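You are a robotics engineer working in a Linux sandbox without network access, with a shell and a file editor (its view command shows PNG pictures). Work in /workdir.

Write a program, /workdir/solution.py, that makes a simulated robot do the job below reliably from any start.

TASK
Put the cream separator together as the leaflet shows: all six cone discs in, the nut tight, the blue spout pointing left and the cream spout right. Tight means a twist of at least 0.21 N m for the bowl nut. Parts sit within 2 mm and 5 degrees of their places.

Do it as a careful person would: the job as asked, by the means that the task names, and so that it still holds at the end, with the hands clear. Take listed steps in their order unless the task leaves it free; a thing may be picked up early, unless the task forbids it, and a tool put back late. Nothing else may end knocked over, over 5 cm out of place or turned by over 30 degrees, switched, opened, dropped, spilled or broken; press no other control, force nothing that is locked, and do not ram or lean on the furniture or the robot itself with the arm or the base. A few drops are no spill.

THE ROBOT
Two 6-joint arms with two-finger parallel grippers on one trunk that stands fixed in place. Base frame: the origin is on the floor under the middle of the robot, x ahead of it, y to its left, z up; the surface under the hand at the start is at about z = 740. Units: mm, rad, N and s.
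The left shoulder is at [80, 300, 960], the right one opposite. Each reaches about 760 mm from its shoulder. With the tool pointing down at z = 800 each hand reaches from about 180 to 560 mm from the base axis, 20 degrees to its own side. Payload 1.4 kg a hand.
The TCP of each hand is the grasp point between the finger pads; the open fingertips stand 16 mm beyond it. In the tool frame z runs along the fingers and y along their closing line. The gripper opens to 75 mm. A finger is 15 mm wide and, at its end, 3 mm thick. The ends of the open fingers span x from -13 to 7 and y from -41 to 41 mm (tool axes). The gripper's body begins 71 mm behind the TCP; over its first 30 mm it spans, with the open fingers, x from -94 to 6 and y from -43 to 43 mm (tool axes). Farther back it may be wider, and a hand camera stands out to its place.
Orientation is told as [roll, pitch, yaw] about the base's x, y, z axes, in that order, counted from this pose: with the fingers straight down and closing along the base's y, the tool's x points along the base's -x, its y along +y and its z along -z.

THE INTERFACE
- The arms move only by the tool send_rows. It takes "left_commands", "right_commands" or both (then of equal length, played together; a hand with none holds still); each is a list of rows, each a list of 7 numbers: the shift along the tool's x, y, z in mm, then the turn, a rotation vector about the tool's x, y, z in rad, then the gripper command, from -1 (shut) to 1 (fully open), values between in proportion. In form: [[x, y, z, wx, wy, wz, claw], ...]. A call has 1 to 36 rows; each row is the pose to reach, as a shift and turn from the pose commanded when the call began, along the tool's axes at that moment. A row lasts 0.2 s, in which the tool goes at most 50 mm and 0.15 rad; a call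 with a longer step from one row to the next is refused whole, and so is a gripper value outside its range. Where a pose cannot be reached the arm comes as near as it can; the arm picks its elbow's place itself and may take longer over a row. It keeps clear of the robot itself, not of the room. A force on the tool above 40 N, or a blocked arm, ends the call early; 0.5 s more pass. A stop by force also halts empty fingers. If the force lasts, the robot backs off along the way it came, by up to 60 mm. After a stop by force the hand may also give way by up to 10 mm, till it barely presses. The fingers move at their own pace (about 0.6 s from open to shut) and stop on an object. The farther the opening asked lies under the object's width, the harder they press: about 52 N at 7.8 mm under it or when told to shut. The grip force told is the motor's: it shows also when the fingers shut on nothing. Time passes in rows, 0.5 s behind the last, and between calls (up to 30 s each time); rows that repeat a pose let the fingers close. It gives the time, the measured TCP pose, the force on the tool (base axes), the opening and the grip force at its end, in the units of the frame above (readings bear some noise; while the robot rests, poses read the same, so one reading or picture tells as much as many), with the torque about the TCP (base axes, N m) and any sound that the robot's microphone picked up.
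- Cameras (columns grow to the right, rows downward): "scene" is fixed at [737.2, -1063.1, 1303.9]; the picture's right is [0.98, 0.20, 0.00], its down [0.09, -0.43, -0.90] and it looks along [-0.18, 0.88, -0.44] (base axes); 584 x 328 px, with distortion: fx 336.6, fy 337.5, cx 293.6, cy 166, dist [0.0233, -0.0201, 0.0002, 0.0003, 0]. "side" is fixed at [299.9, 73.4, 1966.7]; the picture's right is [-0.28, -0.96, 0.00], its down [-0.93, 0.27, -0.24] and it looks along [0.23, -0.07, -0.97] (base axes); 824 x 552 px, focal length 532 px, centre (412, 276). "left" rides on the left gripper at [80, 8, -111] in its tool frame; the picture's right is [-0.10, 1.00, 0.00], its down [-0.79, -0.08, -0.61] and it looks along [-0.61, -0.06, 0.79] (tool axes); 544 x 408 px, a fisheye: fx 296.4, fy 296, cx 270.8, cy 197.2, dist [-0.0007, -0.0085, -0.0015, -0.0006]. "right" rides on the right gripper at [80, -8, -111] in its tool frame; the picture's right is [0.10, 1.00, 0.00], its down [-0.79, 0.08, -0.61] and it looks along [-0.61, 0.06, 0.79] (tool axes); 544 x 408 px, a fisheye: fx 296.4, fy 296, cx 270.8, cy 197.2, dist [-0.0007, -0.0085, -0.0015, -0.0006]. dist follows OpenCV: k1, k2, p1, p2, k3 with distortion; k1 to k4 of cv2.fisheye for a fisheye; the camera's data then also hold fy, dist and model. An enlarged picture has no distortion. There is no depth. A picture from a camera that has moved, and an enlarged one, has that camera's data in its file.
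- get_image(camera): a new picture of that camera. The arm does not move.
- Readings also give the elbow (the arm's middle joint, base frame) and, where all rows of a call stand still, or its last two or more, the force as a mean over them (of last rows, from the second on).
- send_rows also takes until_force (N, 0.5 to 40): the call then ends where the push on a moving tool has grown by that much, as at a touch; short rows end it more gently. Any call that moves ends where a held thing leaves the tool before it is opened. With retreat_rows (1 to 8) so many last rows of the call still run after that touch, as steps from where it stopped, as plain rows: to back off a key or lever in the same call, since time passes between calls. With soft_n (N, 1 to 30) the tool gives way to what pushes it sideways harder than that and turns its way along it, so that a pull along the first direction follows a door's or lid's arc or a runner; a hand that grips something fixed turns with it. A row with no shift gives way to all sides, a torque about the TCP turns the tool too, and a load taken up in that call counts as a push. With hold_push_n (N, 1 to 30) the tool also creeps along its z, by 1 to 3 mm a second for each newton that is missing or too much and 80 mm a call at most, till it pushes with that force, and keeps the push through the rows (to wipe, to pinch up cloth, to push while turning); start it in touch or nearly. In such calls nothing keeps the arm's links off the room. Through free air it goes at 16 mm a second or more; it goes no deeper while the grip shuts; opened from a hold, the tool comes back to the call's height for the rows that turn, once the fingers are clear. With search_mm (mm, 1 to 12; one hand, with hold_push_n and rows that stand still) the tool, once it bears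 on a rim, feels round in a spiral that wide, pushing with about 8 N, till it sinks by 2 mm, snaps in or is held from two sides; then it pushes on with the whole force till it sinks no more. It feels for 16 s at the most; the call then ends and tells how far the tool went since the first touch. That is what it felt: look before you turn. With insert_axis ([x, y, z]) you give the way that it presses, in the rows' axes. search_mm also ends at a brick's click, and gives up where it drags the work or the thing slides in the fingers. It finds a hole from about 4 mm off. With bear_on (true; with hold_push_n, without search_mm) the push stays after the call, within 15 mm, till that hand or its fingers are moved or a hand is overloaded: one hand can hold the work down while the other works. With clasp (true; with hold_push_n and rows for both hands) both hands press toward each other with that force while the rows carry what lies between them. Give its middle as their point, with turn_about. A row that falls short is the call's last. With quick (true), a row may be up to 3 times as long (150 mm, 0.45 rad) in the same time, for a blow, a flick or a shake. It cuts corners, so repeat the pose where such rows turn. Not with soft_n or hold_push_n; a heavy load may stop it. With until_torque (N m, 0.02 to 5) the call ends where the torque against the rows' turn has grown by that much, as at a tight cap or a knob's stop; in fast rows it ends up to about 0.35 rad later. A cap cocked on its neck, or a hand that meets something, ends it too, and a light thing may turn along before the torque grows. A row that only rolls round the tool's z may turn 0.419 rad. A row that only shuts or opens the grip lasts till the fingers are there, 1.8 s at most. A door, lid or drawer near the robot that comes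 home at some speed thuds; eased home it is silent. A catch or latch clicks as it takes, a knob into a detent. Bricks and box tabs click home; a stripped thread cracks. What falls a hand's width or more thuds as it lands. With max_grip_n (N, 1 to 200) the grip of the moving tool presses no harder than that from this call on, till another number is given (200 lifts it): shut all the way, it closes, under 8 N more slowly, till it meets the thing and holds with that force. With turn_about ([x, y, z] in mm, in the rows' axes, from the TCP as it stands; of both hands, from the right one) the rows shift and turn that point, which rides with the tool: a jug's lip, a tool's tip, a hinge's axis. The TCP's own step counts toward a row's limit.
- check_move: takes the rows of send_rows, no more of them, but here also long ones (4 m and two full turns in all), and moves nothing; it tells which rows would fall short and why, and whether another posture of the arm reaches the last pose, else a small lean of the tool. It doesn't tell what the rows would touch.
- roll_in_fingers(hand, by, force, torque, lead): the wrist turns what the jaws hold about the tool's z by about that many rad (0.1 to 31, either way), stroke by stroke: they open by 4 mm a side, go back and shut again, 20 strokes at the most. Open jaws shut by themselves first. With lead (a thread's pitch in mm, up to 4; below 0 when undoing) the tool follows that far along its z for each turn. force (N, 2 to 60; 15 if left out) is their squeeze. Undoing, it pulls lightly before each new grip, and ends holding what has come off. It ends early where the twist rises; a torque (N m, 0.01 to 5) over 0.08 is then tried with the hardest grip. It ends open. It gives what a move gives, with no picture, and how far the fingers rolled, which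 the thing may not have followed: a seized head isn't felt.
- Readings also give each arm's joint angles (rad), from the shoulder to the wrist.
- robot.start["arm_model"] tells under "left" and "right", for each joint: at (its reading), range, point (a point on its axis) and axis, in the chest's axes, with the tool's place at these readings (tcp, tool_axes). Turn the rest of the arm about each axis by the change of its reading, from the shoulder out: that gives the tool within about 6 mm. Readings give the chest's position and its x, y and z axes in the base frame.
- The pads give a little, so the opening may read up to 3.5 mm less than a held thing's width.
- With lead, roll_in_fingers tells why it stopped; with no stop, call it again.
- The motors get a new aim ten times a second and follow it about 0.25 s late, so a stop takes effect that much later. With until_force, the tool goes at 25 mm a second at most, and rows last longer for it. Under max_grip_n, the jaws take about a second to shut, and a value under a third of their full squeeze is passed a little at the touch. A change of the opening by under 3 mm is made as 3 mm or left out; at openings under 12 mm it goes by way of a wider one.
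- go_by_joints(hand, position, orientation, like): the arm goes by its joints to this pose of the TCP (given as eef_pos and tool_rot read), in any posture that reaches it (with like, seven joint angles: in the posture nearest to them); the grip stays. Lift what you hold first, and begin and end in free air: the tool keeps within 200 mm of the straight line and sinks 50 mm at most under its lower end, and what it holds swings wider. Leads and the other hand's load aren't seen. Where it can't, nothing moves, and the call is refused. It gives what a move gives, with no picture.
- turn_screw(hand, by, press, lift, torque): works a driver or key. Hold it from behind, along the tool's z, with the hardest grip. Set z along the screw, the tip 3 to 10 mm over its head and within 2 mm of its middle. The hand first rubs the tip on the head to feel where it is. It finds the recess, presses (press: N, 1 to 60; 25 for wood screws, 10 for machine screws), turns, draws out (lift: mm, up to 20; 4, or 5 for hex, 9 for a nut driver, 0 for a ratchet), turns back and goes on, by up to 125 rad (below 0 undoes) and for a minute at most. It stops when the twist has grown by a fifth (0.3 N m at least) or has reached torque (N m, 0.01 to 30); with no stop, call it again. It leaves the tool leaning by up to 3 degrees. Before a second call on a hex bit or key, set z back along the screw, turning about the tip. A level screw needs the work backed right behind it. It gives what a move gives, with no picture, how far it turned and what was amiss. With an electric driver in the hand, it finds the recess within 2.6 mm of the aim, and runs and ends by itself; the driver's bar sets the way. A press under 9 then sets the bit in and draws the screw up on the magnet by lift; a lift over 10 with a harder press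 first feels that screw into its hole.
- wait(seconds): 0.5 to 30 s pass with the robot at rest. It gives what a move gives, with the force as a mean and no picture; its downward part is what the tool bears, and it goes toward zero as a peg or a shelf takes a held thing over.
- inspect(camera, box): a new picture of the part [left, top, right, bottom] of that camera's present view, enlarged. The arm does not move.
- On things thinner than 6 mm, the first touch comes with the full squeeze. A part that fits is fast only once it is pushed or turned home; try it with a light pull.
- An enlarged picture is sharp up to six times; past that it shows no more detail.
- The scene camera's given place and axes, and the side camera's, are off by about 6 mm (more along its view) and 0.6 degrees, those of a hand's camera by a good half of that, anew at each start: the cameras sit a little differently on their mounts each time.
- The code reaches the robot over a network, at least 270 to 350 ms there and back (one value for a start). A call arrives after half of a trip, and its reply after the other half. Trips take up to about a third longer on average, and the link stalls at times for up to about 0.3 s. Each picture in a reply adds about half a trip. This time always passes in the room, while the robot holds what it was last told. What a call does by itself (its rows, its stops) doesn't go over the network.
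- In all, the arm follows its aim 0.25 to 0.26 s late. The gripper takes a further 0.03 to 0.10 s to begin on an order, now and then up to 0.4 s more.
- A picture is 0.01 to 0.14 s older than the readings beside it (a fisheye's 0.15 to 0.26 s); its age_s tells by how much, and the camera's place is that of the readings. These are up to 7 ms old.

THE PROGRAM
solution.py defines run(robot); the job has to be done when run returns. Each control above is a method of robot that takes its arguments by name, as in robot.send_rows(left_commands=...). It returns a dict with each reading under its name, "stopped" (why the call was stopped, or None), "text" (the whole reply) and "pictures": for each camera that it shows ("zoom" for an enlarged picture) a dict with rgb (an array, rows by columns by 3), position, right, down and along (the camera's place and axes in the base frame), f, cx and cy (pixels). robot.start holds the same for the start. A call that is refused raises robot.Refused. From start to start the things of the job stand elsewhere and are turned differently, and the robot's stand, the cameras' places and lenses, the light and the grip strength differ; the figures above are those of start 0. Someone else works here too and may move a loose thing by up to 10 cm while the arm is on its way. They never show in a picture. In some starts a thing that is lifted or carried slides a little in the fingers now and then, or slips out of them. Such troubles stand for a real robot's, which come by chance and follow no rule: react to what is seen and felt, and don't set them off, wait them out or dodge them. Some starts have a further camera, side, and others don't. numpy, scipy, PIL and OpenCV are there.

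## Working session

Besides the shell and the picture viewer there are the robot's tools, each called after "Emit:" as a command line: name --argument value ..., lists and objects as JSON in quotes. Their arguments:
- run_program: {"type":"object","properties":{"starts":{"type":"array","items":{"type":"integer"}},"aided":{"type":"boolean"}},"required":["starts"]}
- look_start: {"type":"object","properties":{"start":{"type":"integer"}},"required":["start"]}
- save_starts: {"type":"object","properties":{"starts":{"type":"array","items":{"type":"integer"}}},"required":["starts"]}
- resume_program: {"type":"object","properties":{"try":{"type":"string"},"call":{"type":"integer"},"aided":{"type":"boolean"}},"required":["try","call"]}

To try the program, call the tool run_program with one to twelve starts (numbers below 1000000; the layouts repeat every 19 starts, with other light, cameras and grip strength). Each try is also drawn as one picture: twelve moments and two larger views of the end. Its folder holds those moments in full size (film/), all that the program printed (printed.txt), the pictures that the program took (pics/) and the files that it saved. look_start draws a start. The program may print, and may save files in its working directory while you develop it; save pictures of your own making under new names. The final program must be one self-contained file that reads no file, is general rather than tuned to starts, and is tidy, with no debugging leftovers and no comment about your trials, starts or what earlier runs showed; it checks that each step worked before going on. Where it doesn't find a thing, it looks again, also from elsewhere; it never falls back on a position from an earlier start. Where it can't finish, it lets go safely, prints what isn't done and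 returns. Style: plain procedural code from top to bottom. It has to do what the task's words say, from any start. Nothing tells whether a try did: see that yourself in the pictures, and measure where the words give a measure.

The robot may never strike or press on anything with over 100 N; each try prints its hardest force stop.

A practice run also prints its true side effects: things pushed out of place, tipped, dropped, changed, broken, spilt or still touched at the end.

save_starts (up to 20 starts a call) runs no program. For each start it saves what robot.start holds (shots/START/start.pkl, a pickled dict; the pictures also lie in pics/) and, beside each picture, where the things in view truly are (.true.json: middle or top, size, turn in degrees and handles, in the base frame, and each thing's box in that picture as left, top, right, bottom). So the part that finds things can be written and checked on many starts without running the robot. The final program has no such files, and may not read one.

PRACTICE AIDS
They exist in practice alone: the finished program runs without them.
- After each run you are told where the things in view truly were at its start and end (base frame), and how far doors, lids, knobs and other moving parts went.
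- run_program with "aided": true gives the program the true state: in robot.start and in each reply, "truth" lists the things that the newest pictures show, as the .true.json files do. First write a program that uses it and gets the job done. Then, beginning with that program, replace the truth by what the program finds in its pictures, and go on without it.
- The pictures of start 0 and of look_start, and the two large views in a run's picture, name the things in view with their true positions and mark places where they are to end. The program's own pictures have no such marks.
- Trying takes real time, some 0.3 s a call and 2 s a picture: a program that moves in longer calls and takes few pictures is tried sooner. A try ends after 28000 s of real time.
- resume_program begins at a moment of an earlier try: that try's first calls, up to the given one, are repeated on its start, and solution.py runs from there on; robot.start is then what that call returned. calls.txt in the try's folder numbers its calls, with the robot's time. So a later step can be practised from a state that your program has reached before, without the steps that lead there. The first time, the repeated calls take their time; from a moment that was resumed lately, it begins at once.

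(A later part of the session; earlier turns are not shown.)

View /workdir/tmp/a.png

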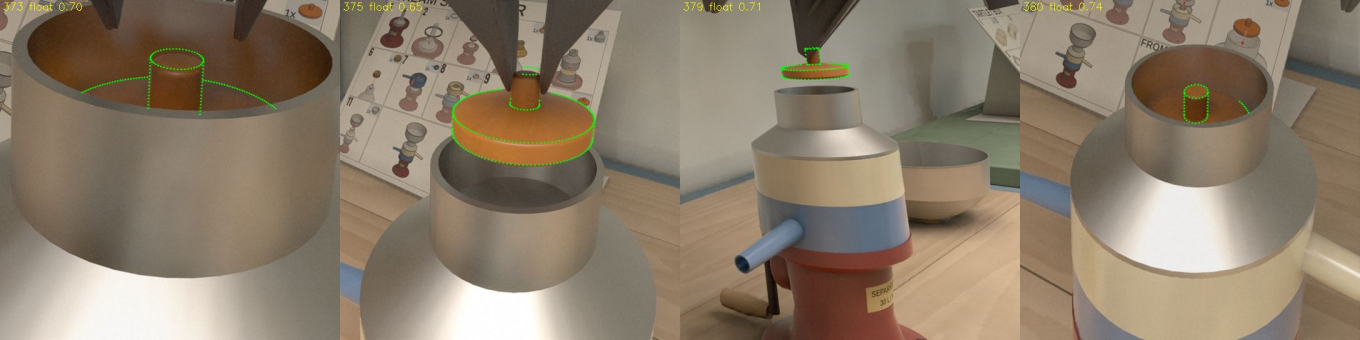

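```bash
cd /workdir; wc src/*.py; cat src/01_geometry.py src/02_shapes.py src/04_arm.py src/05_belief.py
```

```text
   86   313  2265 src/01_geometry.py
  129  1187  7510 src/02_shapes.py
  148  1033  7830 src/03_pictures.py
   39   268  1790 src/04_arm.py
  149   730  6120 src/05_belief.py
  135   853  6998 src/06_seeing.py
  178  1131  9576 src/07_finding.py
  114   752  5557 src/08_moving.py
  140  1043  7641 src/09_room.py
  212  1613 11843 src/10_planning.py
  305  1615 13030 src/11_handling.py
   98   463  3992 src/12_job.py
 1733 11001 84152 total
"""Puts the cream separator together. Units: mm, rad, N. Poses are 4 x 4 matrices."""
from types import SimpleNamespace

import cv2
import numpy as np
from scipy.spatial.transform import Rotation

TABLE = 740.0
SIDE = {'left': 1.0, 'right': -1.0}
DOWN = np.diag([-1.0, 1.0, -1.0])
DEG = np.pi / 180


# ---------------------------------------------------------------- poses

def pose(place=(0, 0, 0), axes=np.eye(3)):
    T = np.zeros(np.broadcast_shapes(np.shape(place)[:-1], axes.shape[:-2]) + (4, 4))
    T[..., :3, :3], T[..., :3, 3], T[..., 3, 3] = axes, place, 1
    return T


def turn(vector):
    return cv2.Rodrigues(np.array(vector, float))[0]


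def turn_vector(axes):
    return Rotation.from_matrix(axes).as_rotvec()


def spin(axis, angle):
    c, s = np.cos(angle), np.sin(angle)
    i, j = (axis + 1) % 3, (axis + 2) % 3
    R = np.zeros(np.shape(angle) + (3, 3))
    R[..., axis, axis], R[..., i, i], R[..., i, j], R[..., j, i], R[..., j, j] = 1, c, -s, s, c
    return R


def inverse(T):
    return pose(-T[:3, 3] @ T[:3, :3], T[:3, :3].T)


def carry_points(T, points):
    if T.ndim > 2:
        return points @ np.swapaxes(T[..., :3, :3], -1, -2) + T[..., None, :3, 3]
    return np.asarray(points, float) @ T[:3, :3].T + T[:3, 3]


def shifted(T, shift):
    return pose(T[..., :3, 3] + shift, T[..., :3, :3])


def raised(T, height):
    return shifted(T, [0, 0, height])


def nudged(T, change):
    """T shifted by change[:3] and turned about its own origin by change[3:], in the outer frame's axes."""
    return pose(T[..., :3, 3] + change[:3], turn(change[3:]) @ T[..., :3, :3])


def difference(T, origin):
    return np.r_[T[:3, 3] - origin[:3, 3], turn_vector(T[:3, :3] @ origin[:3, :3].T)]


def wrap(angle):
    return (angle + np.pi) % (2 * np.pi) - np.pi


def yaw_of(T):
    return np.arctan2(T[1, 0], T[0, 0])


def lean_of(T):
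    return np.arccos(np.clip(T[2, 2], -1, 1))


def circle(radius, height, count):
    angle = np.arange(count) * 2 * np.pi / count
    return np.c_[radius * np.cos(angle), radius * np.sin(angle), np.full(count, height)]


def tool_axes(tilt, heading):
    """Fingers tilted from straight down toward the heading, closing along a level line."""
    return spin(2, heading) @ spin(1, -tilt) @ DOWN


# ---------------------------------------------------------------- shapes of the parts
# Every part is a turned shape: (radius, height, edge weight) round its section, anticlockwise.

SECTION = {
    'base': [(0, 0, 0), (72, 0, .6), (72, 8, .6), (50, 16, 0), (43, 35, 0), (42, 94, 0), (61.5, 94, 1), (61.5, 106, 1),
             (58.5, 106, .7), (58.5, 100, 0), (37, 100, 0), (37, 108, 1), (31, 108, .5), (31, 110.5, .7), (16, 128, .7),
             (8.85, 128, .5), (8.85, 186, .5), (7.35, 189, 1), (0, 189, 0)],
    'ring': [(31.6, 0, 1), (36, 0, 1), (36, 4, 1), (31.6, 4, 1)],
    'disc': [(28, 0, 0), (30, 0, 1), (30, 1.45, 1), (16, 18.1, 1), (9.5, 18.1, 1), (9.5, 16.5, 0), (15, 16.5, 0)],
    'necked disc': [(28, 0, 0), (30, 0, 1), (30, 1.45, 1), (16, 18.1, 1), (12.5, 18.1, .5), (12.5, 36.2, 1),
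                    (9.5, 36.2, 1), (9.5, 16.5, 0), (15, 16.5, 0)],
    'hood': [(32, 0, 0), (35, 0, 1), (35, 30, 1), (16.5, 52, 1), (16.5, 67, 1), (9.45, 67, 1), (9.45, 50, 0),
             (32, 28, 0)],
    'nut': [(9.3, 0, 0), (15.1, 0, 1), (15.1, 12, 1), (9.3, 12, 1)],
    'milk spout': [(48, 0, 0), (57, 0, .5), (57, 6, 0), (61.5, 6, 1), (61.5, 42, 1), (58.45, 42, 1), (58.45, 9, 0),
                   (50.3, 8.6, .3), (33, 60, 1), (30.85, 60, 1)],
    'cream spout': [(49, 0, 0), (57, 0, .5), (57, 6, 0), (61.5, 6, 1), (61.5, 42, 1), (58.45, 42, 1), (58.45, 9.5, 0),
                    (51, 9.5, .3), (21, 42, 1), (18.76, 42, 1)],
    'chamber': [(0, 0, 0), (56.6, 0, .5), (56.6, 6, 0), (61.5, 6, 1), (61.5, 9, 1), (36, 26, 1), (36, 56, 1),
                (33, 56, 1), (33, 26, .5), (0, 26, 0)],
    'float': [(0, 0, 0), (28.5, 0, 1), (28.5, 8, 1), (6, 10.7, .5), (6, 25, 1), (0, 25, 0)],
    'can': [(0, 0, 0), (31, 0, .3), (31, 8, 0), (38, 8, .01), (65.25, 24.5, .3), (81.1, 42.4, 1), (86.2, 84, .01),
            (88, 86, 1), (84.5, 86, 1), (78.5, 43.5, .3), (30, 9, 0), (0, 9, 0)],
    'tube': [(0, 0, 0), (7, 0, .01), (7, 68, .01), (5.6, 71.9, .01), (2.2, 74.4, .01), (0, 74.4, 0)],
    'board': [(0, 0, 0), (56, 0, 0), (56, 8, 0), (0, 8, 0)],
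    'peg': [(0, 0, 0), (12, 0, 0), (12, 41, 0), (0, 41, 0)],
    'bar': [(0, 0, 0), (4.5, 0, 0), (4.5, 36, 0), (0, 36, 0)],
    'crank': [(0, 0, 0), (22, 0, 0), (22, 130, 0), (0, 130, 0)],
}
SECTION = {kind: np.array(rows, float) for kind, rows in SECTION.items()}
TUBE = pose((61.5, 0, 22), spin(1, np.pi / 2 + 0.134))
RADIUS = {kind: rows[:, 0].max() for kind, rows in SECTION.items()}
HEIGHT = {kind: rows[:, 1].max() for kind, rows in SECTION.items()}
DISCS = [f'disc {n}' for n in range(1, 7)]
ORDER = ['ring', *DISCS, 'necked disc', 'hood', 'nut', 'milk spout', 'cream spout', 'chamber', 'float', 'can']

# A finger's outline as the hand's camera sees it, in tool axes, y counted outward from its pad.
FINGER_INNER = np.array([(6.7, 0, 14.6), (-4.6, 0, 14.9), (-19.5, 0, -2.8), (-32.2, 0, -24)])
FINGER_OUTER = np.array([(6.4, 2.7, 15), (6.4, 7.55, -11.9), (6.6, 16, -32.6), (6.5, 23, -48.9), (10.1, 22.7, -58.9)])


def kind_of(name):
    return 'disc' if name in DISCS else name


def solids(kind, T):
    """The turned shapes that make up a part, each with its pose."""
    return [(kind, T), ('tube', T @ TUBE)] if kind.endswith('spout') else [(kind, T)]


def hidden(points, eye, section):
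    """Which points a turned shape hides from the eye (all in the shape's frame)."""
    sight = eye - points
    r0, z0 = section[:, 0:1], section[:, 1:2]
    r1, z1 = np.roll(r0, -1), np.roll(z0, -1)
    z1 = np.where(np.abs(z1 - z0) < 0.02, z0 + 0.02, z1)
    slope = (r1 - r0) / (z1 - z0)
    u, v = r0 + slope * (points[:, 2] - z0), slope * sight[:, 2]
    a = (sight[:, :2] ** 2).sum(1) - v * v
    b = (points[:, :2] * sight[:, :2]).sum(1) - u * v
    c = (points[:, :2] ** 2).sum(1) - u * u
    covered = np.zeros(len(points), bool)
    with np.errstate(all='ignore'):
        root = np.sqrt(b * b - a * c)
        for s in ((-b - root) / a, (-b + root) / a):
            z = points[:, 2] + s * sight[:, 2]
            covered |= ((s > 0) & (s < 1) & ((z - z0) * (z - z1) < 0)).any(0)
    return covered


def turned_edges(kind, eye, step):
    """The edges of a turned shape that show from the eye: points, directions and weights in its frame."""
    section = SECTION[kind]
    corner, weight = section[:, :2], section[:, 2]
    run = np.roll(corner, -1, 0) - corner
    length = np.linalg.norm(run, axis=1)
    normal = np.c_[run[:, 1], -run[:, 0]] / length[:, None]
    rows = []
    for i in np.flatnonzero(weight):
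        count = max(12, int(2 * np.pi * corner[i, 0] / step))
        angle = np.arange(count) * 2 * np.pi / count
        toward = np.c_[eye[0] * np.cos(angle) + eye[1] * np.sin(angle), np.full(count, eye[2])] - corner[i]
        crease = (toward @ normal[i] > 0) & (toward @ normal[i - 1] > 0)
        strength = weight[i] * np.where(crease, 0.05 if kind == 'ring' else 0.6, 1)
        rows.append(np.c_[angle, strength, np.tile(np.r_[corner[i], normal[i] + normal[i - 1], 0, 0, 1], (count, 1))])
        if normal[i, 0] < 0.2 or length[i] < 2 or not weight[(i + 1) % len(weight)]:
            continue
        graze = (normal[i] @ corner[i] - normal[i, 1] * eye[2]) / (normal[i, 0] * np.hypot(*eye[:2]) + 1e-9)
        if abs(graze) < 0.98:
            count = max(1, int(length[i] / step))
            along = corner[i] + (np.arange(count)[:, None] + 0.5) / count * run[i]
            for sign in (-1, 1):
                angle = np.arctan2(eye[1], eye[0]) + sign * np.arccos(graze)
                rows.append(np.c_[np.tile([angle, 1], (count, 1)), along,
                                  np.tile(np.r_[normal[i], run[i] / length[i], 0], (count, 1))])
    angle, strength, r, z, out_r, out_z, run_r, run_z, around = np.vstack(rows).T
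    c, s = np.cos(angle), np.sin(angle)
    points = np.c_[r * c, r * s, z]
    shown = ~hidden(points + 0.1 * np.c_[out_r * c, out_r * s, out_z], eye, section)
    return points[shown], np.c_[run_r * c - around * s, run_r * s + around * c, run_z][shown], strength[shown]


def part_edges(kind, T, eye, step, blockers=()):
    """The edges of a part that show from the eye, past its own solids and the blockers, in the part's frame."""
    found = []
    for shape, local in solids(kind, np.eye(4)):
        points, directions, weights = turned_edges(shape, carry_points(inverse(T @ local), eye), step)
        world = carry_points(T @ local, points)
        shown = np.ones(len(points), bool)
        for other, place in [s for s in solids(kind, T) if s[0] != shape] + list(blockers):
            back = inverse(place)
            shown &= ~hidden(carry_points(back, world + 0.002 * (eye - world)), carry_points(back, eye), SECTION[other])
        found.append((carry_points(local, points[shown]), directions[shown] @ local[:3, :3].T, weights[shown]))
    return [np.concatenate(column) for column in zip(*found)]


def finger_edges(opening):
    points, directions = [], []
    tip = FINGER_OUTER[0] * [1, 0, 1] + [[0, 0.5, 0], [0, 2, 0]]
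    for line, counts in ((FINGER_INNER, (3, 10, 5)), (FINGER_OUTER, (10, 6, 3, 3)), (tip, (4,))):
        for a, b, count in zip(line, line[1:], counts):
            along = a + (np.arange(count)[:, None] + 0.5) / count * (b - a) + [0, opening / 2, 0]
            for sign in (1, -1):
                points.append(along * [1, sign, 1])
                directions.append(np.tile((b - a) / np.linalg.norm(b - a) * [1, sign, 1], (count, 1)))
    points = np.vstack(points)
    return points, np.vstack(directions), np.ones(len(points))


# ---------------------------------------------------------------- the arms' geometry

UPPER_ARM, FOREARM, FOREARM_BEND = 264.0, np.hypot(60, 245), np.arctan2(-60, 245)
WRIST_TO_TCP = np.array([44, 0, 166.3])
CAMERA_ON_HAND = np.array([80.3, 8, -110.8])
JOINT_LOW = np.array([-2.5, -1.53, 0.04, -1.53, -1.53, -2.05])
JOINT_HIGH = np.array([2.5, 2.05, 3.05, 1.53, 1.53, 2.05])


def shoulder(hand):
    return np.array([60, 300 * SIDE[hand], 960])


def forward(joints):
    """The tool's pose, counted from the shoulder."""
    heading, lift, elbow, pitch, yaw, roll = joints
    swing = spin(2, heading)
    wrist = spin(1, lift + elbow + pitch)
    place = [20, 0, 0] + spin(1, lift)[:, 2] * UPPER_ARM + spin(1, lift + elbow) @ [-60, 0, 245] + wrist[:, 2] * 74
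    axes = swing @ wrist @ spin(0, yaw) @ spin(2, roll)
    return pose(swing @ place + axes @ WRIST_TO_TCP, axes)


def backward(T):
    """The joints for tool poses counted from the shoulder, and how far the arm could still stretch."""
    x, y, z = np.moveaxis(T[..., :3, 3] - T[..., :3, :3] @ WRIST_TO_TCP, -1, 0)
    heading = np.arctan2(y, x)
    M = spin(2, -heading) @ T[..., :3, :3]
    pitch = np.arctan2(M[..., 0, 2], M[..., 2, 2]) % (2 * np.pi)
    out, up = np.hypot(x, y) - 20 - 74 * np.sin(pitch), z - 74 * np.cos(pitch)
    span = np.hypot(out, up)
    bend = np.arccos(np.clip((span ** 2 - UPPER_ARM ** 2 - FOREARM ** 2) / (2 * UPPER_ARM * FOREARM), -1, 1))
    lift = np.arctan2(out, up) - np.arctan2(FOREARM * np.sin(bend), UPPER_ARM + FOREARM * np.cos(bend))
    elbow = bend - FOREARM_BEND
    joints = [heading, lift, elbow, pitch - lift - elbow, -np.arcsin(np.clip(M[..., 1, 2], -1, 1)),
              np.arctan2(M[..., 1, 0], M[..., 1, 1])]
    return np.stack(joints, -1), UPPER_ARM + FOREARM - span


# ---------------------------------------------------------------- what is believed
# One Kalman filter holds all that is uncertain, six numbers to a slot: each arm's joint offsets, the seat of its
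# shoulder and of its camera, its play at the last few pictures, and the pose of each part.

SLOTS, PLAY_SLOTS = 38, 8
SHOULDER_DROOP = -0.9 * DEG
DEAD_BAND = np.array([0.15, 0.38, 0.29, 0.28, 0.22, 0.21]) * DEG
world = SimpleNamespace()


def new_slot():
    world.used += 1
    return world.used - 1


def reset_slot(slot, spread, axes=np.eye(6)):
    span = slice(6 * slot, 6 * slot + 6)
    world.mean[slot] = 0
    world.cov[span] = world.cov[:, span] = 0
    world.cov[span, span] = axes @ np.diag(np.square(spread)) @ axes.T
    return slot


def spread_of(across, up, lean, yaw=0.0):
    return [across, across, up, lean * DEG, lean * DEG, yaw * DEG]


def start_belief(robot):
    world.robot, world.used, world.parts, world.arms = robot, 0, {}, {}
    world.mean, world.cov = np.zeros((SLOTS, 6)), np.zeros((6 * SLOTS, 6 * SLOTS))
    world.slots = {name: new_slot() for name in ['base', *ORDER]}
    for hand in SIDE:
        world.arms[hand] = SimpleNamespace(
            offsets=reset_slot(new_slot(), np.array([0.7, 0.8, 0.8, 2.4, 1.6, 2.5]) * DEG),
            seat=reset_slot(new_slot(), spread_of(1.2, 1.2, 0.45)), lens=new_slot(),
            plays=[new_slot() for _ in range(PLAY_SLOTS)], moved=True, grip=1.0,
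            lead=np.c_[np.zeros(6), DEAD_BAND], doubt=np.tile(np.diag([0.3 * DEG, 0.12 * DEG]) ** 2, (6, 1, 1)))
    note(robot.start)
    for hand, arm in world.arms.items():
        arm.aim, arm.mount = arm.read, inverse(arm.read) @ camera_pose(robot.start['pictures'][hand])
        arm.home, arm.home_joints = arm.read[:3, 3], arm.joints
        arm.bias = arm.read[:3, :3] @ (CAMERA_ON_HAND * [1, SIDE[hand], 1] - arm.mount[:3, 3])
        arm.mount[:3, 3] = CAMERA_ON_HAND * [1, SIDE[hand], 1]
        reset_slot(arm.lens, [2, 2, 4.5, 0.3 * DEG, 0.3 * DEG, 0.3 * DEG], np.kron(np.eye(2), arm.mount[:3, :3]))
        world.mean[arm.seat] = np.r_[-arm.bias, 0, SHOULDER_DROOP, 0]


def note(reply):
    """Keeps the readings of a reply."""
    for hand, arm in world.arms.items():
        axes = Rotation.from_euler('xyz', reply[hand + '_tool_rot']).as_matrix() @ DOWN
        arm.read = pose(reply[hand + '_eef_pos'], axes)
        arm.joints = backward(shifted(arm.read, -shoulder(hand)))[0]
        arm.opening, arm.force = reply[hand + '_grip_width'], np.array(reply[hand + '_ft_force'])
        arm.torque = np.array(reply[hand + '_ft_torque'])
    return reply


def stance():
    return {hand: (arm.joints, arm.plays[0]) for hand, arm in world.arms.items()}


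def seat_pose(hand):
    """The shoulder's pose, such that the TCP read true at the start, where the arm was zeroed."""
    arm = world.arms[hand]
    seat = nudged(pose(arm.home), world.mean[arm.seat])
    return seat @ pose(-forward(arm.home_joints + world.mean[arm.offsets])[:3, 3])


def tool_pose(hand, then=None):
    """Where the tool truly is (or was, in an earlier stance)."""
    arm, (joints, play) = world.arms[hand], (then or stance())[hand]
    return nudged(seat_pose(hand) @ forward(joints + world.mean[arm.offsets]), world.mean[play])


def joints_for(hand, T):
    """What the joints read when the tool is truly at T, and how far the arm could still stretch."""
    arm = world.arms[hand]
    joints, slack = backward(inverse(seat_pose(hand)) @ nudged(T, -world.mean[arm.plays[0]]))
    return joints - world.mean[arm.offsets], slack


def lens_pose(hand):
    arm = world.arms[hand]
    return nudged(arm.mount, world.mean[arm.lens])


def eye_pose(picture):
    return tool_pose(picture['hand'], picture['stance']) @ lens_pose(picture['hand'])


def believe(name, on, T, spread):
    """From now on the part is at T on the bench (None), in a hand or on the base."""
    axes = np.kron(np.eye(2), T[:3, :3] if on in SIDE else np.eye(3))
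    world.parts[name] = SimpleNamespace(kind=kind_of(name), on=on, T=T, slot=reset_slot(world.slots[name], spread, axes))


def loosen(name, spread):
    """Allows for a part having shifted that much since it was last seen."""
    part = world.parts[name]
    axes, span = np.kron(np.eye(2), part.T[:3, :3]), slice(6 * part.slot, 6 * part.slot + 6)
    world.cov[span, span] += axes @ np.diag(np.square(spread)) @ axes.T


def local_pose(name):
    part = world.parts[name]
    return nudged(part.T, world.mean[part.slot])


def part_pose(name, then=None):
    on = world.parts[name].on
    return (np.eye(4) if on is None else tool_pose(on, then) if on in SIDE else part_pose(on, then)) @ local_pose(name)


def slots_of(name, then):
    if name is None:
        return set()
    if name in SIDE:
        return {world.arms[name].offsets, world.arms[name].seat, then[name][1]}
    return {world.parts[name].slot} | slots_of(world.parts[name].on, then)


def linearise(predict, slots):
    """A predicted pose, its covariance with the whole state, and its own."""
    T, slope = predict(), np.zeros((6, 6 * SLOTS))
    for slot in slots:
        for k in range(6):
            world.mean[slot, k] += 1e-5
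            slope[:, 6 * slot + k] = difference(predict(), T) / 1e-5
            world.mean[slot, k] -= 1e-5
    shared = world.cov @ slope.T
    return T, shared, slope @ shared


def learn(shared, prior, change, information):
    """Takes in that a predicted pose is better off by `change`, known with that information."""
    gain = np.linalg.solve(prior, shared.T).T
    world.mean += (gain @ change).reshape(-1, 6)
    world.cov -= gain @ (prior - np.linalg.inv(np.linalg.inv(prior) + information)) @ gain.T


def pin(name, height):
    """Takes in that a part stands level at this height."""
    T, shared, prior = linearise(lambda: local_pose(name), [world.parts[name].slot])
    information = np.diag([0, 0, 0.25 ** -2, (0.25 * DEG) ** -2, (0.25 * DEG) ** -2, 0])
    error = difference(pose([*T[:2, 3], height], spin(2, yaw_of(T))), T)
    learn(shared, prior, np.linalg.solve(information + np.linalg.inv(prior), information @ error), information)
```

```bash
cd /workdir; cat src/08_moving.py src/09_room.py src/10_planning.py
```

```text
# ---------------------------------------------------------------- moving

STIFFNESS = np.array([80, 80, 80, 10, 10, 10]) * 1000.0
WEIGHT = {'ring': 0, 'disc': 0.15, 'necked disc': 0.3, 'hood': 1.8, 'nut': 0.3, 'milk spout': 1.3, 'cream spout': 1.1,
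          'chamber': 1.2, 'float': 0.2, 'can': 2.0}


def held_by(hand):
    return next((name for name, part in world.parts.items() if part.on == hand), None)


def send(hand, aims, opening=None, **options):
    """Sends the poses to aim at in one call, and keeps track of the last one."""
    arm = world.arms[hand]
    if opening is not None:
        arm.grip = float(np.clip(opening / 37.5 - 1, -1, 1))
    steps = [inverse(arm.aim) @ T for T in aims]
    rows = [[*map(float, T[:3, 3]), *map(float, turn_vector(T[:3, :3])), arm.grip] for T in steps]
    reply = note(world.robot.send_rows(**{hand + '_commands': rows}, **options))
    arm.aim, arm.moved = arm.read if reply['stopped'] else aims[-1], True
    return reply


def anchor(hand):
    """Tells the arm, in free air, to be where it is, so that its aim is known exactly."""
    arm = world.arms[hand]
    arm.aim, arm.moved = arm.read, True
    angles = Rotation.from_matrix(arm.aim[:3, :3] @ DOWN).as_euler('xyz')
    note(world.robot.go_by_joints(hand=hand, position=arm.aim[:3, 3].tolist(), orientation=angles.tolist()))


def between(start, end, step, swing=0.11):
    change = difference(end, start)
    count = int(np.ceil(max(np.linalg.norm(change[:3]) / step, np.linalg.norm(change[3:]) / swing, 1e-6)))
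    return [nudged(start, change * k / count) for k in range(1, count + 1)]


def strain(joints, point, force):
    """How far ahead of the joints their aims must lie for a point of the tool to exert this force."""
    here = carry_points(forward(joints), point)
    return np.array([(carry_points(forward(joints + 1e-4 * e), point) - here) @ force / 1e-4 for e in np.eye(6)]) / STIFFNESS


def adapt(arm, error, ways, travelled):
    """Learns each joint's sag and friction from where it came to rest; the sag changes as the arm travels."""
    arm.doubt[:, 0, 0] += (0.02 * DEG) ** 2 + (0.35 * DEG) ** 2 * min(1, travelled)
    arm.doubt[:, 1, 1] += (0.01 * DEG) ** 2 + (0.03 * DEG) ** 2 * min(1, travelled)
    slope = np.c_[np.abs(ways), ways]
    shared = np.einsum('jab,jb->ja', arm.doubt, slope)
    gain = shared / ((shared * slope).sum(1, keepdims=True) + (0.05 * DEG) ** 2)
    arm.doubt -= gain[:, :, None] * shared[:, None]
    arm.lead = np.clip(arm.lead + gain * error[:, None], [-2.5 * DEG, 0.03 * DEG], [2.5 * DEG, 0.9 * DEG])


def follow(hand, path, forces=None, opening=None, free=False, **options):
    """Takes the tool through true poses, one to a row, leading each joint by its sag, its friction and its load."""
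    arm, name, aims = world.arms[hand], held_by(hand), []
    point = carry_points(local_pose(name), [0, 0, HEIGHT[world.parts[name].kind] / 2]) if name else np.zeros(3)
    lift = np.array([0, 0, WEIGHT[world.parts[name].kind] if name else 0])
    (sag, friction), start, reached, ways = arm.lead.T, arm.joints, arm.joints, np.zeros(6)
    for k, T in enumerate(path):
        joints = joints_for(hand, T)[0]
        led = joints + friction * np.clip((joints - reached) / (0.06 * DEG), -1, 1)
        step = np.clip(reached, led - friction, led + friction) - reached
        reached, ways = reached + step, np.where(np.abs(step) > 1e-6, np.sign(step), ways)
        led += sag + strain(joints, point, lift if forces is None else lift + forces[k])
        aims += between(aims[-1] if aims else arm.aim, shifted(forward(led), shoulder(hand)), 48, 0.145)
    for first in range(0, len(aims), 32):
        piece = aims[first:first + 32]
        if send(hand, piece + piece[-1:] * (3 if first + 32 >= len(aims) else 0), opening, **options)['stopped']:
            return False
    arm.log = dict(start=start, reached=reached, ways=ways, led=led, joints=joints, lead=arm.lead.copy(), got=arm.joints, free=free, held=name)
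    if free and reach_margin(hand, path[-1]) > -1:
        adapt(arm, reached - arm.joints, ways, np.linalg.norm(reached - start))
    return True


def eased(start, end, step):
    """The poses from start to end, one to a row, with a gentle start and a gentle stop."""
    change = difference(end, start)
    length = max(np.linalg.norm(change[:3]) / step, np.linalg.norm(change[3:]) / 0.13)
    t = np.linspace(0, 1, int(1.9 * length) + 5)[1:]
    return [nudged(start, change * share) for share in t ** 3 * (10 - 15 * t + 6 * t * t)]


def move(hand, *stops, step=44, free=True, **options):
    """Takes the tool through true poses along straight lines."""
    path = [tool_pose(hand)]
    for stop in stops:
        path += eased(path[-1], stop, step)
    return follow(hand, path[1:], free=free, **options)


def settle(hand, T, within=1.2, tries=3):
    """Corrects the tool's pose till it, or the part that it holds, is that near to where it should be."""
    point = local_pose(held_by(hand)) if held_by(hand) else np.eye(4)
    for _ in range(tries):
        error = difference(T @ point, tool_pose(hand) @ point)
        if np.linalg.norm(error[:3] * [1, 1, 0.6]) < within and np.linalg.norm(error[3:]) < 0.7 * DEG:
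            break
        move(hand, T, step=10)


def ease_off(hand):
    """Aims the arm at where it is, so that it presses on nothing."""
    follow(hand, [tool_pose(hand)])


def set_grip(hand, opening, force=200):
    arm = world.arms[hand]
    send(hand, [arm.aim] * (6 if force < 200 else 3), opening, max_grip_n=force)
    return arm.opening


# ---------------------------------------------------------------- room to move
# The hand and what it holds are covered with balls (x, y, z, radius); all else is turned shapes.

FAR, CELL = 80.0, 0.5


def distance_map(section):
    """The distance to a turned shape, by height and radius."""
    outside = np.ones((int((190 + 2 * FAR) / CELL), int((90 + FAR) / CELL)), np.uint8)
    cv2.fillPoly(outside, [np.round((section[:, :2] + [0, FAR]) / CELL).astype(np.int32)], 0)
    return cv2.distanceTransform(outside, cv2.DIST_L2, cv2.DIST_MASK_PRECISE) * CELL


DISTANCE = {shape: distance_map(section) for shape, section in SECTION.items()}


def hand_balls(hand, opening):
    """The balls round the fingertips, and those round the rest of the hand."""
    z = np.array([14, 7, 0, -7, -14, -23, -33, -44, -56])
    half = np.interp(-z, -FINGER_OUTER[:, 2], FINGER_OUTER[:, 1]) / 2
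    front = np.interp(-z, [-15, 3, 24, 62], [-4.6, -19.5, -32.2, -58]) + 0.7 * half
    back = 6.7 - 0.7 * half
    fingers = np.vstack([np.c_[x, sign * (opening / 2 + half), z, half]
                         for x in (front, (front + back) / 2, back) for sign in (1, -1)])
    body = [(x, y, depth, 6) for x in (0, -30, -60, -88) for y in (-37, -18, 0, 18, 37) for depth in (-72, -95)]
    camera = [(x, y * SIDE[hand], depth, 0) for x in (80, 108) for y in (-3, 8, 19) for depth in (-106, -128)]
    wrist = [(60, 0, -125, 14), (30, 0, -130, 14), (-44, 0, -125, 32), (-44, 0, -160, 34), (-95, 0, -180, 42),
             (-44, 0, -200, 42), (-44, 0, -240, 42)]
    return fingers[fingers[:, 2] > -15], np.vstack([fingers[fingers[:, 2] <= -15], body, camera, wrist])


def part_balls(kind, T):
    rings = [carry_points(place, circle(r, z, int(r / 2.5) + 1)) for shape, place in solids(kind, T)
             for r, z, _ in np.vstack([SECTION[shape], (SECTION[shape][1:] + SECTION[shape][:-1]) / 2])]
    points = np.vstack(rings)
    points = points[np.unique(np.round(points / 12), axis=0, return_index=True)[1]]
    return np.c_[points, np.full(len(points), 2)]


def note_fixtures():
    """Takes from the first look where the pegs and the crank stand, and which part of the bench is known to be there."""
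    base = part_pose('base')[:3, 3]
    world.fixtures = [('crank', pose(base + [0, 0, 29], spin(1, np.pi / 2)))]
    pegs = {name: np.r_[part_pose(name)[:2, 3], TABLE] for name in ON_BOARD
            if name in world.parts and part_pose(name)[2, 3] > BOARD_TOP + 6}
    for name, place in pegs.items():
        world.fixtures += [('board', pose(place)), ('peg', pose(place))]
        if name == 'ring' and len(pegs) > 1:
            way = sorted((other - place for other in pegs.values()), key=np.linalg.norm)[1]
            for angle in np.arctan2(way[1], way[0]) + np.arange(4) * np.pi / 2:
                world.fixtures.append(('bar', pose(place + [0, 0, 16], spin(2, angle) @ spin(1, np.pi / 2))))
    feet = [carry_points(part_pose(name), circle(RADIUS[part.kind], 0, 12)) for name, part in world.parts.items()]
    world.bench = cv2.convexHull(np.vstack(feet)[:, :2].astype(np.float32))


def obstacles(name=None, ahead=False):
    """All that stands about but the named part; ahead: as things will stand when that part's turn comes."""
    places = {other: part_pose(other) for other, part in world.parts.items() if part.on not in SIDE and other != name}
    if ahead:
        places.update({other: seated(other) for other in ORDER[:ORDER.index(name)]})
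    return world.fixtures + [solid for other, T in places.items() for solid in solids(kind_of(other), T)]


def gap(poses, balls, things, walls=True):
    """For each pose, how near the balls come to the things, and to the bench and the leaflet behind the base."""
    points = carry_points(poses, balls[:, :3]).astype(np.float32)
    least = np.full(points.shape[:-1], FAR, np.float32)
    if not points.size:
        return least.min(-1)
    if walls:
        base = part_pose('base')[:3, 3]
        leaflet = np.maximum(base[0] + 195 - points[..., 0], base[1] + 80 - points[..., 1])
        least = np.minimum(least, np.minimum(points[..., 2] - TABLE, leaflet))
    low, high = points.reshape(-1, 3).min(0), points.reshape(-1, 3).max(0)
    for shape, T in things:
        middle = carry_points(T, [0, 0, HEIGHT[shape] / 2])
        if np.linalg.norm(middle - np.clip(middle, low, high)) < np.hypot(RADIUS[shape], HEIGHT[shape] / 2) + 60:
            x, y, z = np.moveaxis((points - T[:3, 3].astype(np.float32)) @ T[:3, :3].astype(np.float32), -1, 0)
            rows, columns = DISTANCE[shape].shape
            at = np.clip((z + FAR) / CELL, 0, rows - 1), np.minimum(np.sqrt(x * x + y * y) / CELL, columns - 1)
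            least = np.minimum(least, DISTANCE[shape][at[0].astype(np.int32), at[1].astype(np.int32)])
    return (least - balls[:, 3]).min(-1)


def reach_margin(hand, tools):
    """How far within the arm's reach and its joints' ranges these poses lie, on a scale like that of the gaps."""
    joints, slack = joints_for(hand, tools)
    return np.minimum((slack - 4) / 2, 60 * (np.minimum(joints - JOINT_LOW, JOINT_HIGH - joints).min(-1) - 0.02))


def drawn_in(hand, T, least=0):
    """T, brought toward the shoulder by that much at least, and as far as the arm's reach demands."""
    way = (shoulder(hand) - T[:3, 3]) * [1, 1, 0]
    tries = shifted(T, np.arange(least, 300, 10)[:, None] * way / np.linalg.norm(way))
    return tries[np.argmax(joints_for(hand, tries)[1] > 6)]


def route(hand, goal, opening):
    """The stops on the way to a pose that best keeps the hand and its load off all things, and within reach."""
    start, name, things = tool_pose(hand), held_by(hand), obstacles()
    balls = np.vstack(hand_balls(hand, opening))
    if name:
        balls = np.vstack([balls, part_balls(kind_of(name), local_pose(name))])
    ways = [[goal]]
    for height in np.arange(min(start[2, 3], goal[2, 3]) + 30, 1140, 40):
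        for pull in (0, 90):
            stops = [drawn_in(hand, raised(T, max(0, height - T[2, 3])), pull) for T in (start, goal)]
            ways.append([T for T, end in zip(stops, (start, goal)) if not np.allclose(T, end)] + [goal])
    best, least, tightest, dice = None, np.inf, 0, np.random.default_rng(0)
    for k in range(len(ways) + 300):
        if k >= len(ways) and tightest > 10:
            break
        way = ways[k] if k < len(ways) else varied(start, best, dice)
        poses = np.array([T for a, b in zip([start] + way, way) for T in between(a, b, 12, 0.08)])
        margin = reach_margin(hand, poses)
        cost = 0.8 * len(poses) + 5 * len(way) + 30 * np.sum(np.maximum(0, -margin))
        if cost < least:
            room = gap(poses, balls, things)
            cost += np.sum(np.maximum(0, 30 - room) ** 2 / 30 + 50 * np.maximum(0, 7 - room))
        if cost < least:
            best, least, tightest = way, cost, min(room.min(), 12 + 4 * margin.min())
    return best


def varied(start, way, dice):
    """A way with one of its stops shifted and turned at random, or with a stop more."""
    way, k = list(way), dice.integers(len(way))
    if k == len(way) - 1 or len(way) < 4 and dice.random() < 0.3:
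        before = ([start] + way)[k]
        way.insert(k, nudged(before, difference(way[k], before) * dice.random()))
    way[k] = nudged(way[k], dice.normal(size=6) * [40, 40, 30, 0, 0, 0.2] * dice.choice([0.4, 1]))
    return way


def travel(hand, goal, opening=None):
    heavy = held_by(hand) and WEIGHT[kind_of(held_by(hand))] > 1
    way = route(hand, goal, world.arms[hand].opening if opening is None else opening)
    return move(hand, *way, step=30 if heavy else 44, opening=opening)


# ---------------------------------------------------------------- choosing grips

def grip(wall, low, top, opening, width, force, tilts, slant=0, lean=0):
    """wall: the radius at which the fingers pinch a wall (0: they take the part between them); low and top: the
    heights of the fingers' lowest corner and of the gripped face's top; slant: how far the part may lean on its way
    over the spindle; lean: that of the wall."""
    return SimpleNamespace(wall=wall, low=low, top=top, opening=opening, width=width, force=force,
                           tilts=np.array(tilts) * DEG, slant=slant * DEG, lean=lean * DEG)


GRIP = {
    'ring': grip(33.8, -3, 4, 16, 4.3, 10, (40, 44, 47, 50), slant=16),
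    'disc': grip(0, -6.5, 1, 75, 58.5, 15, (38, 42, 45, 48, 51), slant=10),
    'necked disc': grip(0, 20, 36, 45, 23.8, 20, (40, 45, 50, 55)),
    'hood': grip(0, 53, 67, 55, 32.8, 30, (45, 50, 55, 60, 64, 68)),
    'nut': grip(0, 3.5, 12, 43, 27.4, 20, (40, 43, 46, 49), slant=6),
    'milk spout': grip(60, 24, 42, 16, 4.5, 200, (45, 50, 55, 58)),
    'cream spout': grip(60, 24, 42, 16, 4.5, 200, (45, 50, 55, 58)),
    'chamber': grip(34.5, 42, 56, 16, 4.5, 200, (50, 55, 59, 62, 64)),
    'float': grip(0, 13, 25, 26, 11.5, 15, (42, 47, 51, 56), slant=6),
    'can': grip(82.8, 66, 86, 28, 5, 200, (50, 55, 60, 65, 69, 74), lean=7),
}
FINGER_CORNER = np.array([6.7, 0, 15])
TURNS = np.arange(36) * 10 * DEG


def way_down(hover, gates, seat, arrival=204):
    """Heights of a part's foot above the base's: just before it can first catch, past each place where it may catch
    on the spindle (at the last of them it is let go), when it sits, and on arriving over the spindle."""
    return SimpleNamespace(arrival=arrival, hover=hover, gates=gates, seat=seat)


WAY_DOWN = {
    'ring': way_down(140, [124], 108),
    **{name: way_down(178, [162, 120 + 4 * n], 114 + 4 * n) for n, name in enumerate(DISCS)},
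    'necked disc': way_down(178, [162, 144], 137.5),
    'hood': way_down(144, [129, 115], 112),
    'nut': way_down(194, [186], 188),
    'milk spout': way_down(112, [], 100),
    'cream spout': way_down(154, [], 136),
    'chamber': way_down(183, [], 172),
    'float': way_down(210, [], 198, 244),
    'can': way_down(233, [], 220, 244),
}
ON_SPINDLE = ['ring', 'disc', 'necked disc', 'hood', 'nut']
NUT_DOWN = WAY_DOWN['hood'].seat + HEIGHT['hood']
POINTING = {'milk spout': np.pi / 2, 'cream spout': -np.pi / 2}


def on_axis(height, yaw=0.0):
    return part_pose('base') @ pose([0, 0, height], spin(2, yaw))


def seated(name):
    return on_axis(NUT_DOWN if name == 'nut' else WAY_DOWN[name].seat, POINTING.get(name, 0.0))


def upright(T):
    return pose(T[:3, 3], spin(2, yaw_of(T)))


def grip_pose(kind, tilt, side=0, flat=False):
    """The tool's pose in the frame of a part, which may lie flat on a surface that fingers and camera can't pass."""
    way = GRIP[kind]
    low = max(way.low, 0.3, 8 + 101.3 * np.sin(tilt) - 121 * np.cos(tilt)) if flat else way.low
    axes = spin(0, -side * way.lean) @ tool_axes(tilt, 0)
    ahead = max(0, (way.top - low) * np.tan(tilt) - 7) / 3
    return pose([ahead, side * way.wall, low] - axes @ FINGER_CORNER, axes)


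def grips_of(kind, flat):
    """All grips on a part: a row for each tilt and side, a column for each turn round it."""
    first = [grip_pose(kind, tilt, side, flat) for tilt in GRIP[kind].tilts for side in ((1, -1) if GRIP[kind].wall else (0,))]
    return pose(axes=spin(2, TURNS)) @ np.array(first)[:, None]


def slanted(kind, T, grips, angle):
    """The tool's poses for grips on a part at T, tilted further by the angle about the part's hole or its foot."""
    tools, pivot = T @ grips, carry_points(T, [0, 0, HEIGHT[kind] if kind in ON_SPINDLE else 0])
    yaw = np.arctan2(tools[..., 1, 2], tools[..., 0, 2])
    return pose(pivot, spin(2, yaw) @ spin(1, -angle) @ spin(2, -yaw)) @ shifted(tools, -pivot)


def effort(hand, kind, tools, highest, T, things):
    """What it costs in risk to hold a part at T with the tool in these poses, and to rise to the highest ones."""
    margin = np.minimum(reach_margin(hand, tools), reach_margin(hand, highest))
    tips, rest = hand_balls(hand, GRIP[kind].opening)
    apart = [(shape, P) for shape, P in things
             if shape == 'bar' or shape != 'board' and np.linalg.norm(P[:2, 3] - T[:2, 3]) > 15]
    for poses in (tools, raised(tools, 35), raised(tools, 70)):
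        near = margin > 0
        room = np.minimum(gap(poses[near], rest, things), gap(poses[near], tips, apart, walls=False))
        margin[near] = np.minimum(margin[near], room - 4)
    return np.where(margin > 0, 6 / np.maximum(margin, 1e-3), np.inf) + 0.5 * joints_for(hand, tools)[0][..., 4] ** 2


def bench_effort(name, T, grips, things):
    """The effort of each hand's grips on a part at T; shallow grips cost more."""
    kind, tools = kind_of(name), T @ grips
    way = GRIP[kind]
    depth = (way.top - (grips @ np.r_[FINGER_CORNER, 1])[..., 2]) / (way.top - max(way.low, 0.3))
    shallow = np.where(depth > 0.45, 6 * np.maximum(0, 1 - depth), np.inf)
    return np.array([effort(hand, kind, tools, raised(tools, 30), T, things) for hand in SIDE]) + shallow


def base_effort(hand, name, grips, things):
    """The effort of setting a part on the base with these grips."""
    kind, down, yaw = kind_of(name), WAY_DOWN[name], POINTING.get(name, 0.0)
    T, above = on_axis([down.seat, *down.gates][-1], yaw), on_axis(down.arrival, yaw)
    costs = []
    for slant in {0.0, GRIP[kind].slant / 2, GRIP[kind].slant}:
        tools, highest = slanted(kind, T, grips, slant), slanted(kind, above, grips, slant + 4 * DEG)
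        costs.append(effort(hand, kind, tools, highest, T, things) + 0.1 * slant / DEG)
    return np.min(costs, 0)


def free_spots(name, things):
    """Places on the bench where a part can be set down, and what it costs for each way that it may point there."""
    kind = kind_of(name)
    balls, found = part_balls(kind, np.eye(4)), []
    for spot in GRID[::4, ::4].reshape(-1, 2):
        if cv2.pointPolygonTest(world.bench, tuple(spot), True) > 0.8 * RADIUS[kind]:
            turns = TURNS if name in POINTING else np.zeros(1)
            room = gap(pose([*spot, TABLE], spin(2, turns)), balls, things, walls=False) - 6
            if room.max() > 0:
                found.append((pose([*spot, TABLE]), np.where(room > 0, 6 / np.maximum(room, 1e-3), np.inf) + 0 * TURNS))
    return found


def plan(name):
    """The next move toward the base: a hand, its grip on the part, and the place on the bench where it is to go first
    (None for the base). Going by way of the bench turns a spout round, passes a part to the other hand, or gets it
    out of a corner before the parts that come earlier shut it in."""
    kind, T, now, then = kind_of(name), upright(part_pose(name)), obstacles(name), obstacles(name, ahead=True)
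    grips = grips_of(kind, T[2, 3] < BOARD_TOP + 6 or world.parts[name].on == 'base' and kind in ('ring', 'disc'))
    own = np.zeros((2, *grips.shape[:2]))
    if name in POINTING:
        room = [gap(grips, np.vstack(hand_balls(hand, GRIP[kind].opening)), [('tube', TUBE)], walls=False) for hand in SIDE]
        own = np.where(np.array(room) > 8, 0, np.inf)
    direct = np.array([base_effort(hand, name, grips, then) for hand in SIDE])
    direct = own + (direct if name in POINTING else direct.min(2, keepdims=True))
    costs, targets = bench_effort(name, T, grips, then) + direct, np.full(own.shape, None)
    picking = bench_effort(name, T, grips, now) + own
    spots = free_spots(name, now) if costs.min() > 5 and np.isfinite(picking).any() else []
    if spots:
        turns = range(len(TURNS))
        places = [spot @ pose(axes=spin(2, yaw)) for spot, _ in spots for yaw in TURNS]
        placing, taking = [np.stack([np.roll(efforts, -turn, -1) + own for turn in turns], 1).reshape(-1, *own.shape)
                           for efforts in (np.array([bench_effort(name, spot, grips, things) for spot, _ in spots])
                                           for things in (now, then))]
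        holding = direct
        for _ in range(3):
            onward = 3 + (taking + holding).min((1, 2, 3)) + np.ravel([cost for _, cost in spots])
            relay = placing + onward[:, None, None, None]
            holding = np.minimum(direct, relay.min(0))
        targets = np.where(picking + relay.min(0) < costs, relay.argmin(0), None)
        costs = np.minimum(costs, picking + relay.min(0))
    best = np.unravel_index(np.argmin(costs), own.shape)
    if not np.isfinite(costs[best]):
        return None
    return SimpleNamespace(hand=list(SIDE)[best[0]], grip=grips[best[1:]], cost=costs[best],
                           spot=None if targets[best] is None else places[targets[best]])


def far_holds(kind):
    """Holds for drawing a part nearer: the tool's pose in the part's frame, the opening, and a cost. The fingers
    pinch the part short of its middle, or, shut, hook over the near side of its rim."""
    way, found = GRIP[kind], []
    for tilt in way.tilts[-3:] if kind != 'chamber' else []:
        for side in (1, -1) if way.wall else (0,):
            T = grip_pose(kind, tilt, side, True)
            corner = carry_points(T, FINGER_CORNER)
            depth = min(11, way.top - corner[2])
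            for share in (0, 0.15, 0.3, 0.45) if depth > 5 else ():
                ends = -share * (way.wall or way.width / 2) - np.array([0, depth * np.tan(tilt)])
                across = np.sqrt(np.maximum(0, way.wall ** 2 - ends ** 2))
                shift = np.array([ends[0], side * across.mean(), way.top - depth]) - corner
                found.append((shifted(T, shift), min(75, way.opening + np.ptp(across)), 10 * share))
    if kind in ('chamber', 'hood', *POINTING):
        tips, rim = hand_balls('left', 0)[0], SECTION[kind][SECTION[kind][:, 1] == way.top, 0][1]
        for tilt in np.arange(40, 76, 5) * DEG:
            for roll in np.array([-105, -80, -55, 0, 55, 80, 105]) * DEG:
                axes = tool_axes(tilt, 0) @ spin(2, roll)
                for inset in (8, 13, 18):
                    tools = pose([[inset - rim, 0, way.top - depth] for depth in range(-8, 12)] - axes @ [1, 0, 15], axes)
                    free = np.argmax(np.r_[gap(tools, tips, [(kind, np.eye(4))], walls=False), -1] < 0)
                    found.append((tools[free - 1], 0, 10 / max(1, free - 7) + (5 if kind == 'hood' else 0) + 12 / inset))
    return found


def plan_drawing(name, distance):
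    """The hand, hold and opening that best draw a part by that distance toward the robot; None if there are none."""
    kind, T, things = kind_of(name), upright(part_pose(name)), obstacles(name)
    turns, best = pose(axes=spin(2, TURNS)), None
    ways = -distance * (T @ turns)[:, :3, 0]
    room = gap(shifted(np.tile(T, (len(TURNS), 1, 1)), ways), part_balls(kind, np.eye(4)), things, walls=False)
    for hold, opening, cost in far_holds(kind):
        tools = T @ turns @ hold
        for hand in SIDE:
            tips, rest = hand_balls(hand, opening)
            margin = np.minimum(reach_margin(hand, tools), reach_margin(hand, raised(tools, 25)))
            for poses in (tools, raised(tools, 30), shifted(tools, ways)):
                near = margin > 0
                clear = np.minimum(gap(poses[near], rest, things + solids(kind, T)), gap(poses[near], tips, things))
                margin[near] = np.minimum(margin[near], clear - 4)
            costs = np.where(margin > 0, cost + 6 / np.maximum(margin, 1e-3) + np.maximum(0, 5 - room), np.inf)
            if costs.min() < (best.cost if best else np.inf):
                best = SimpleNamespace(hand=hand, grip=turns[costs.argmin()] @ hold, opening=opening,
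                                       way=ways[costs.argmin()], cost=costs.min())
    return best
```

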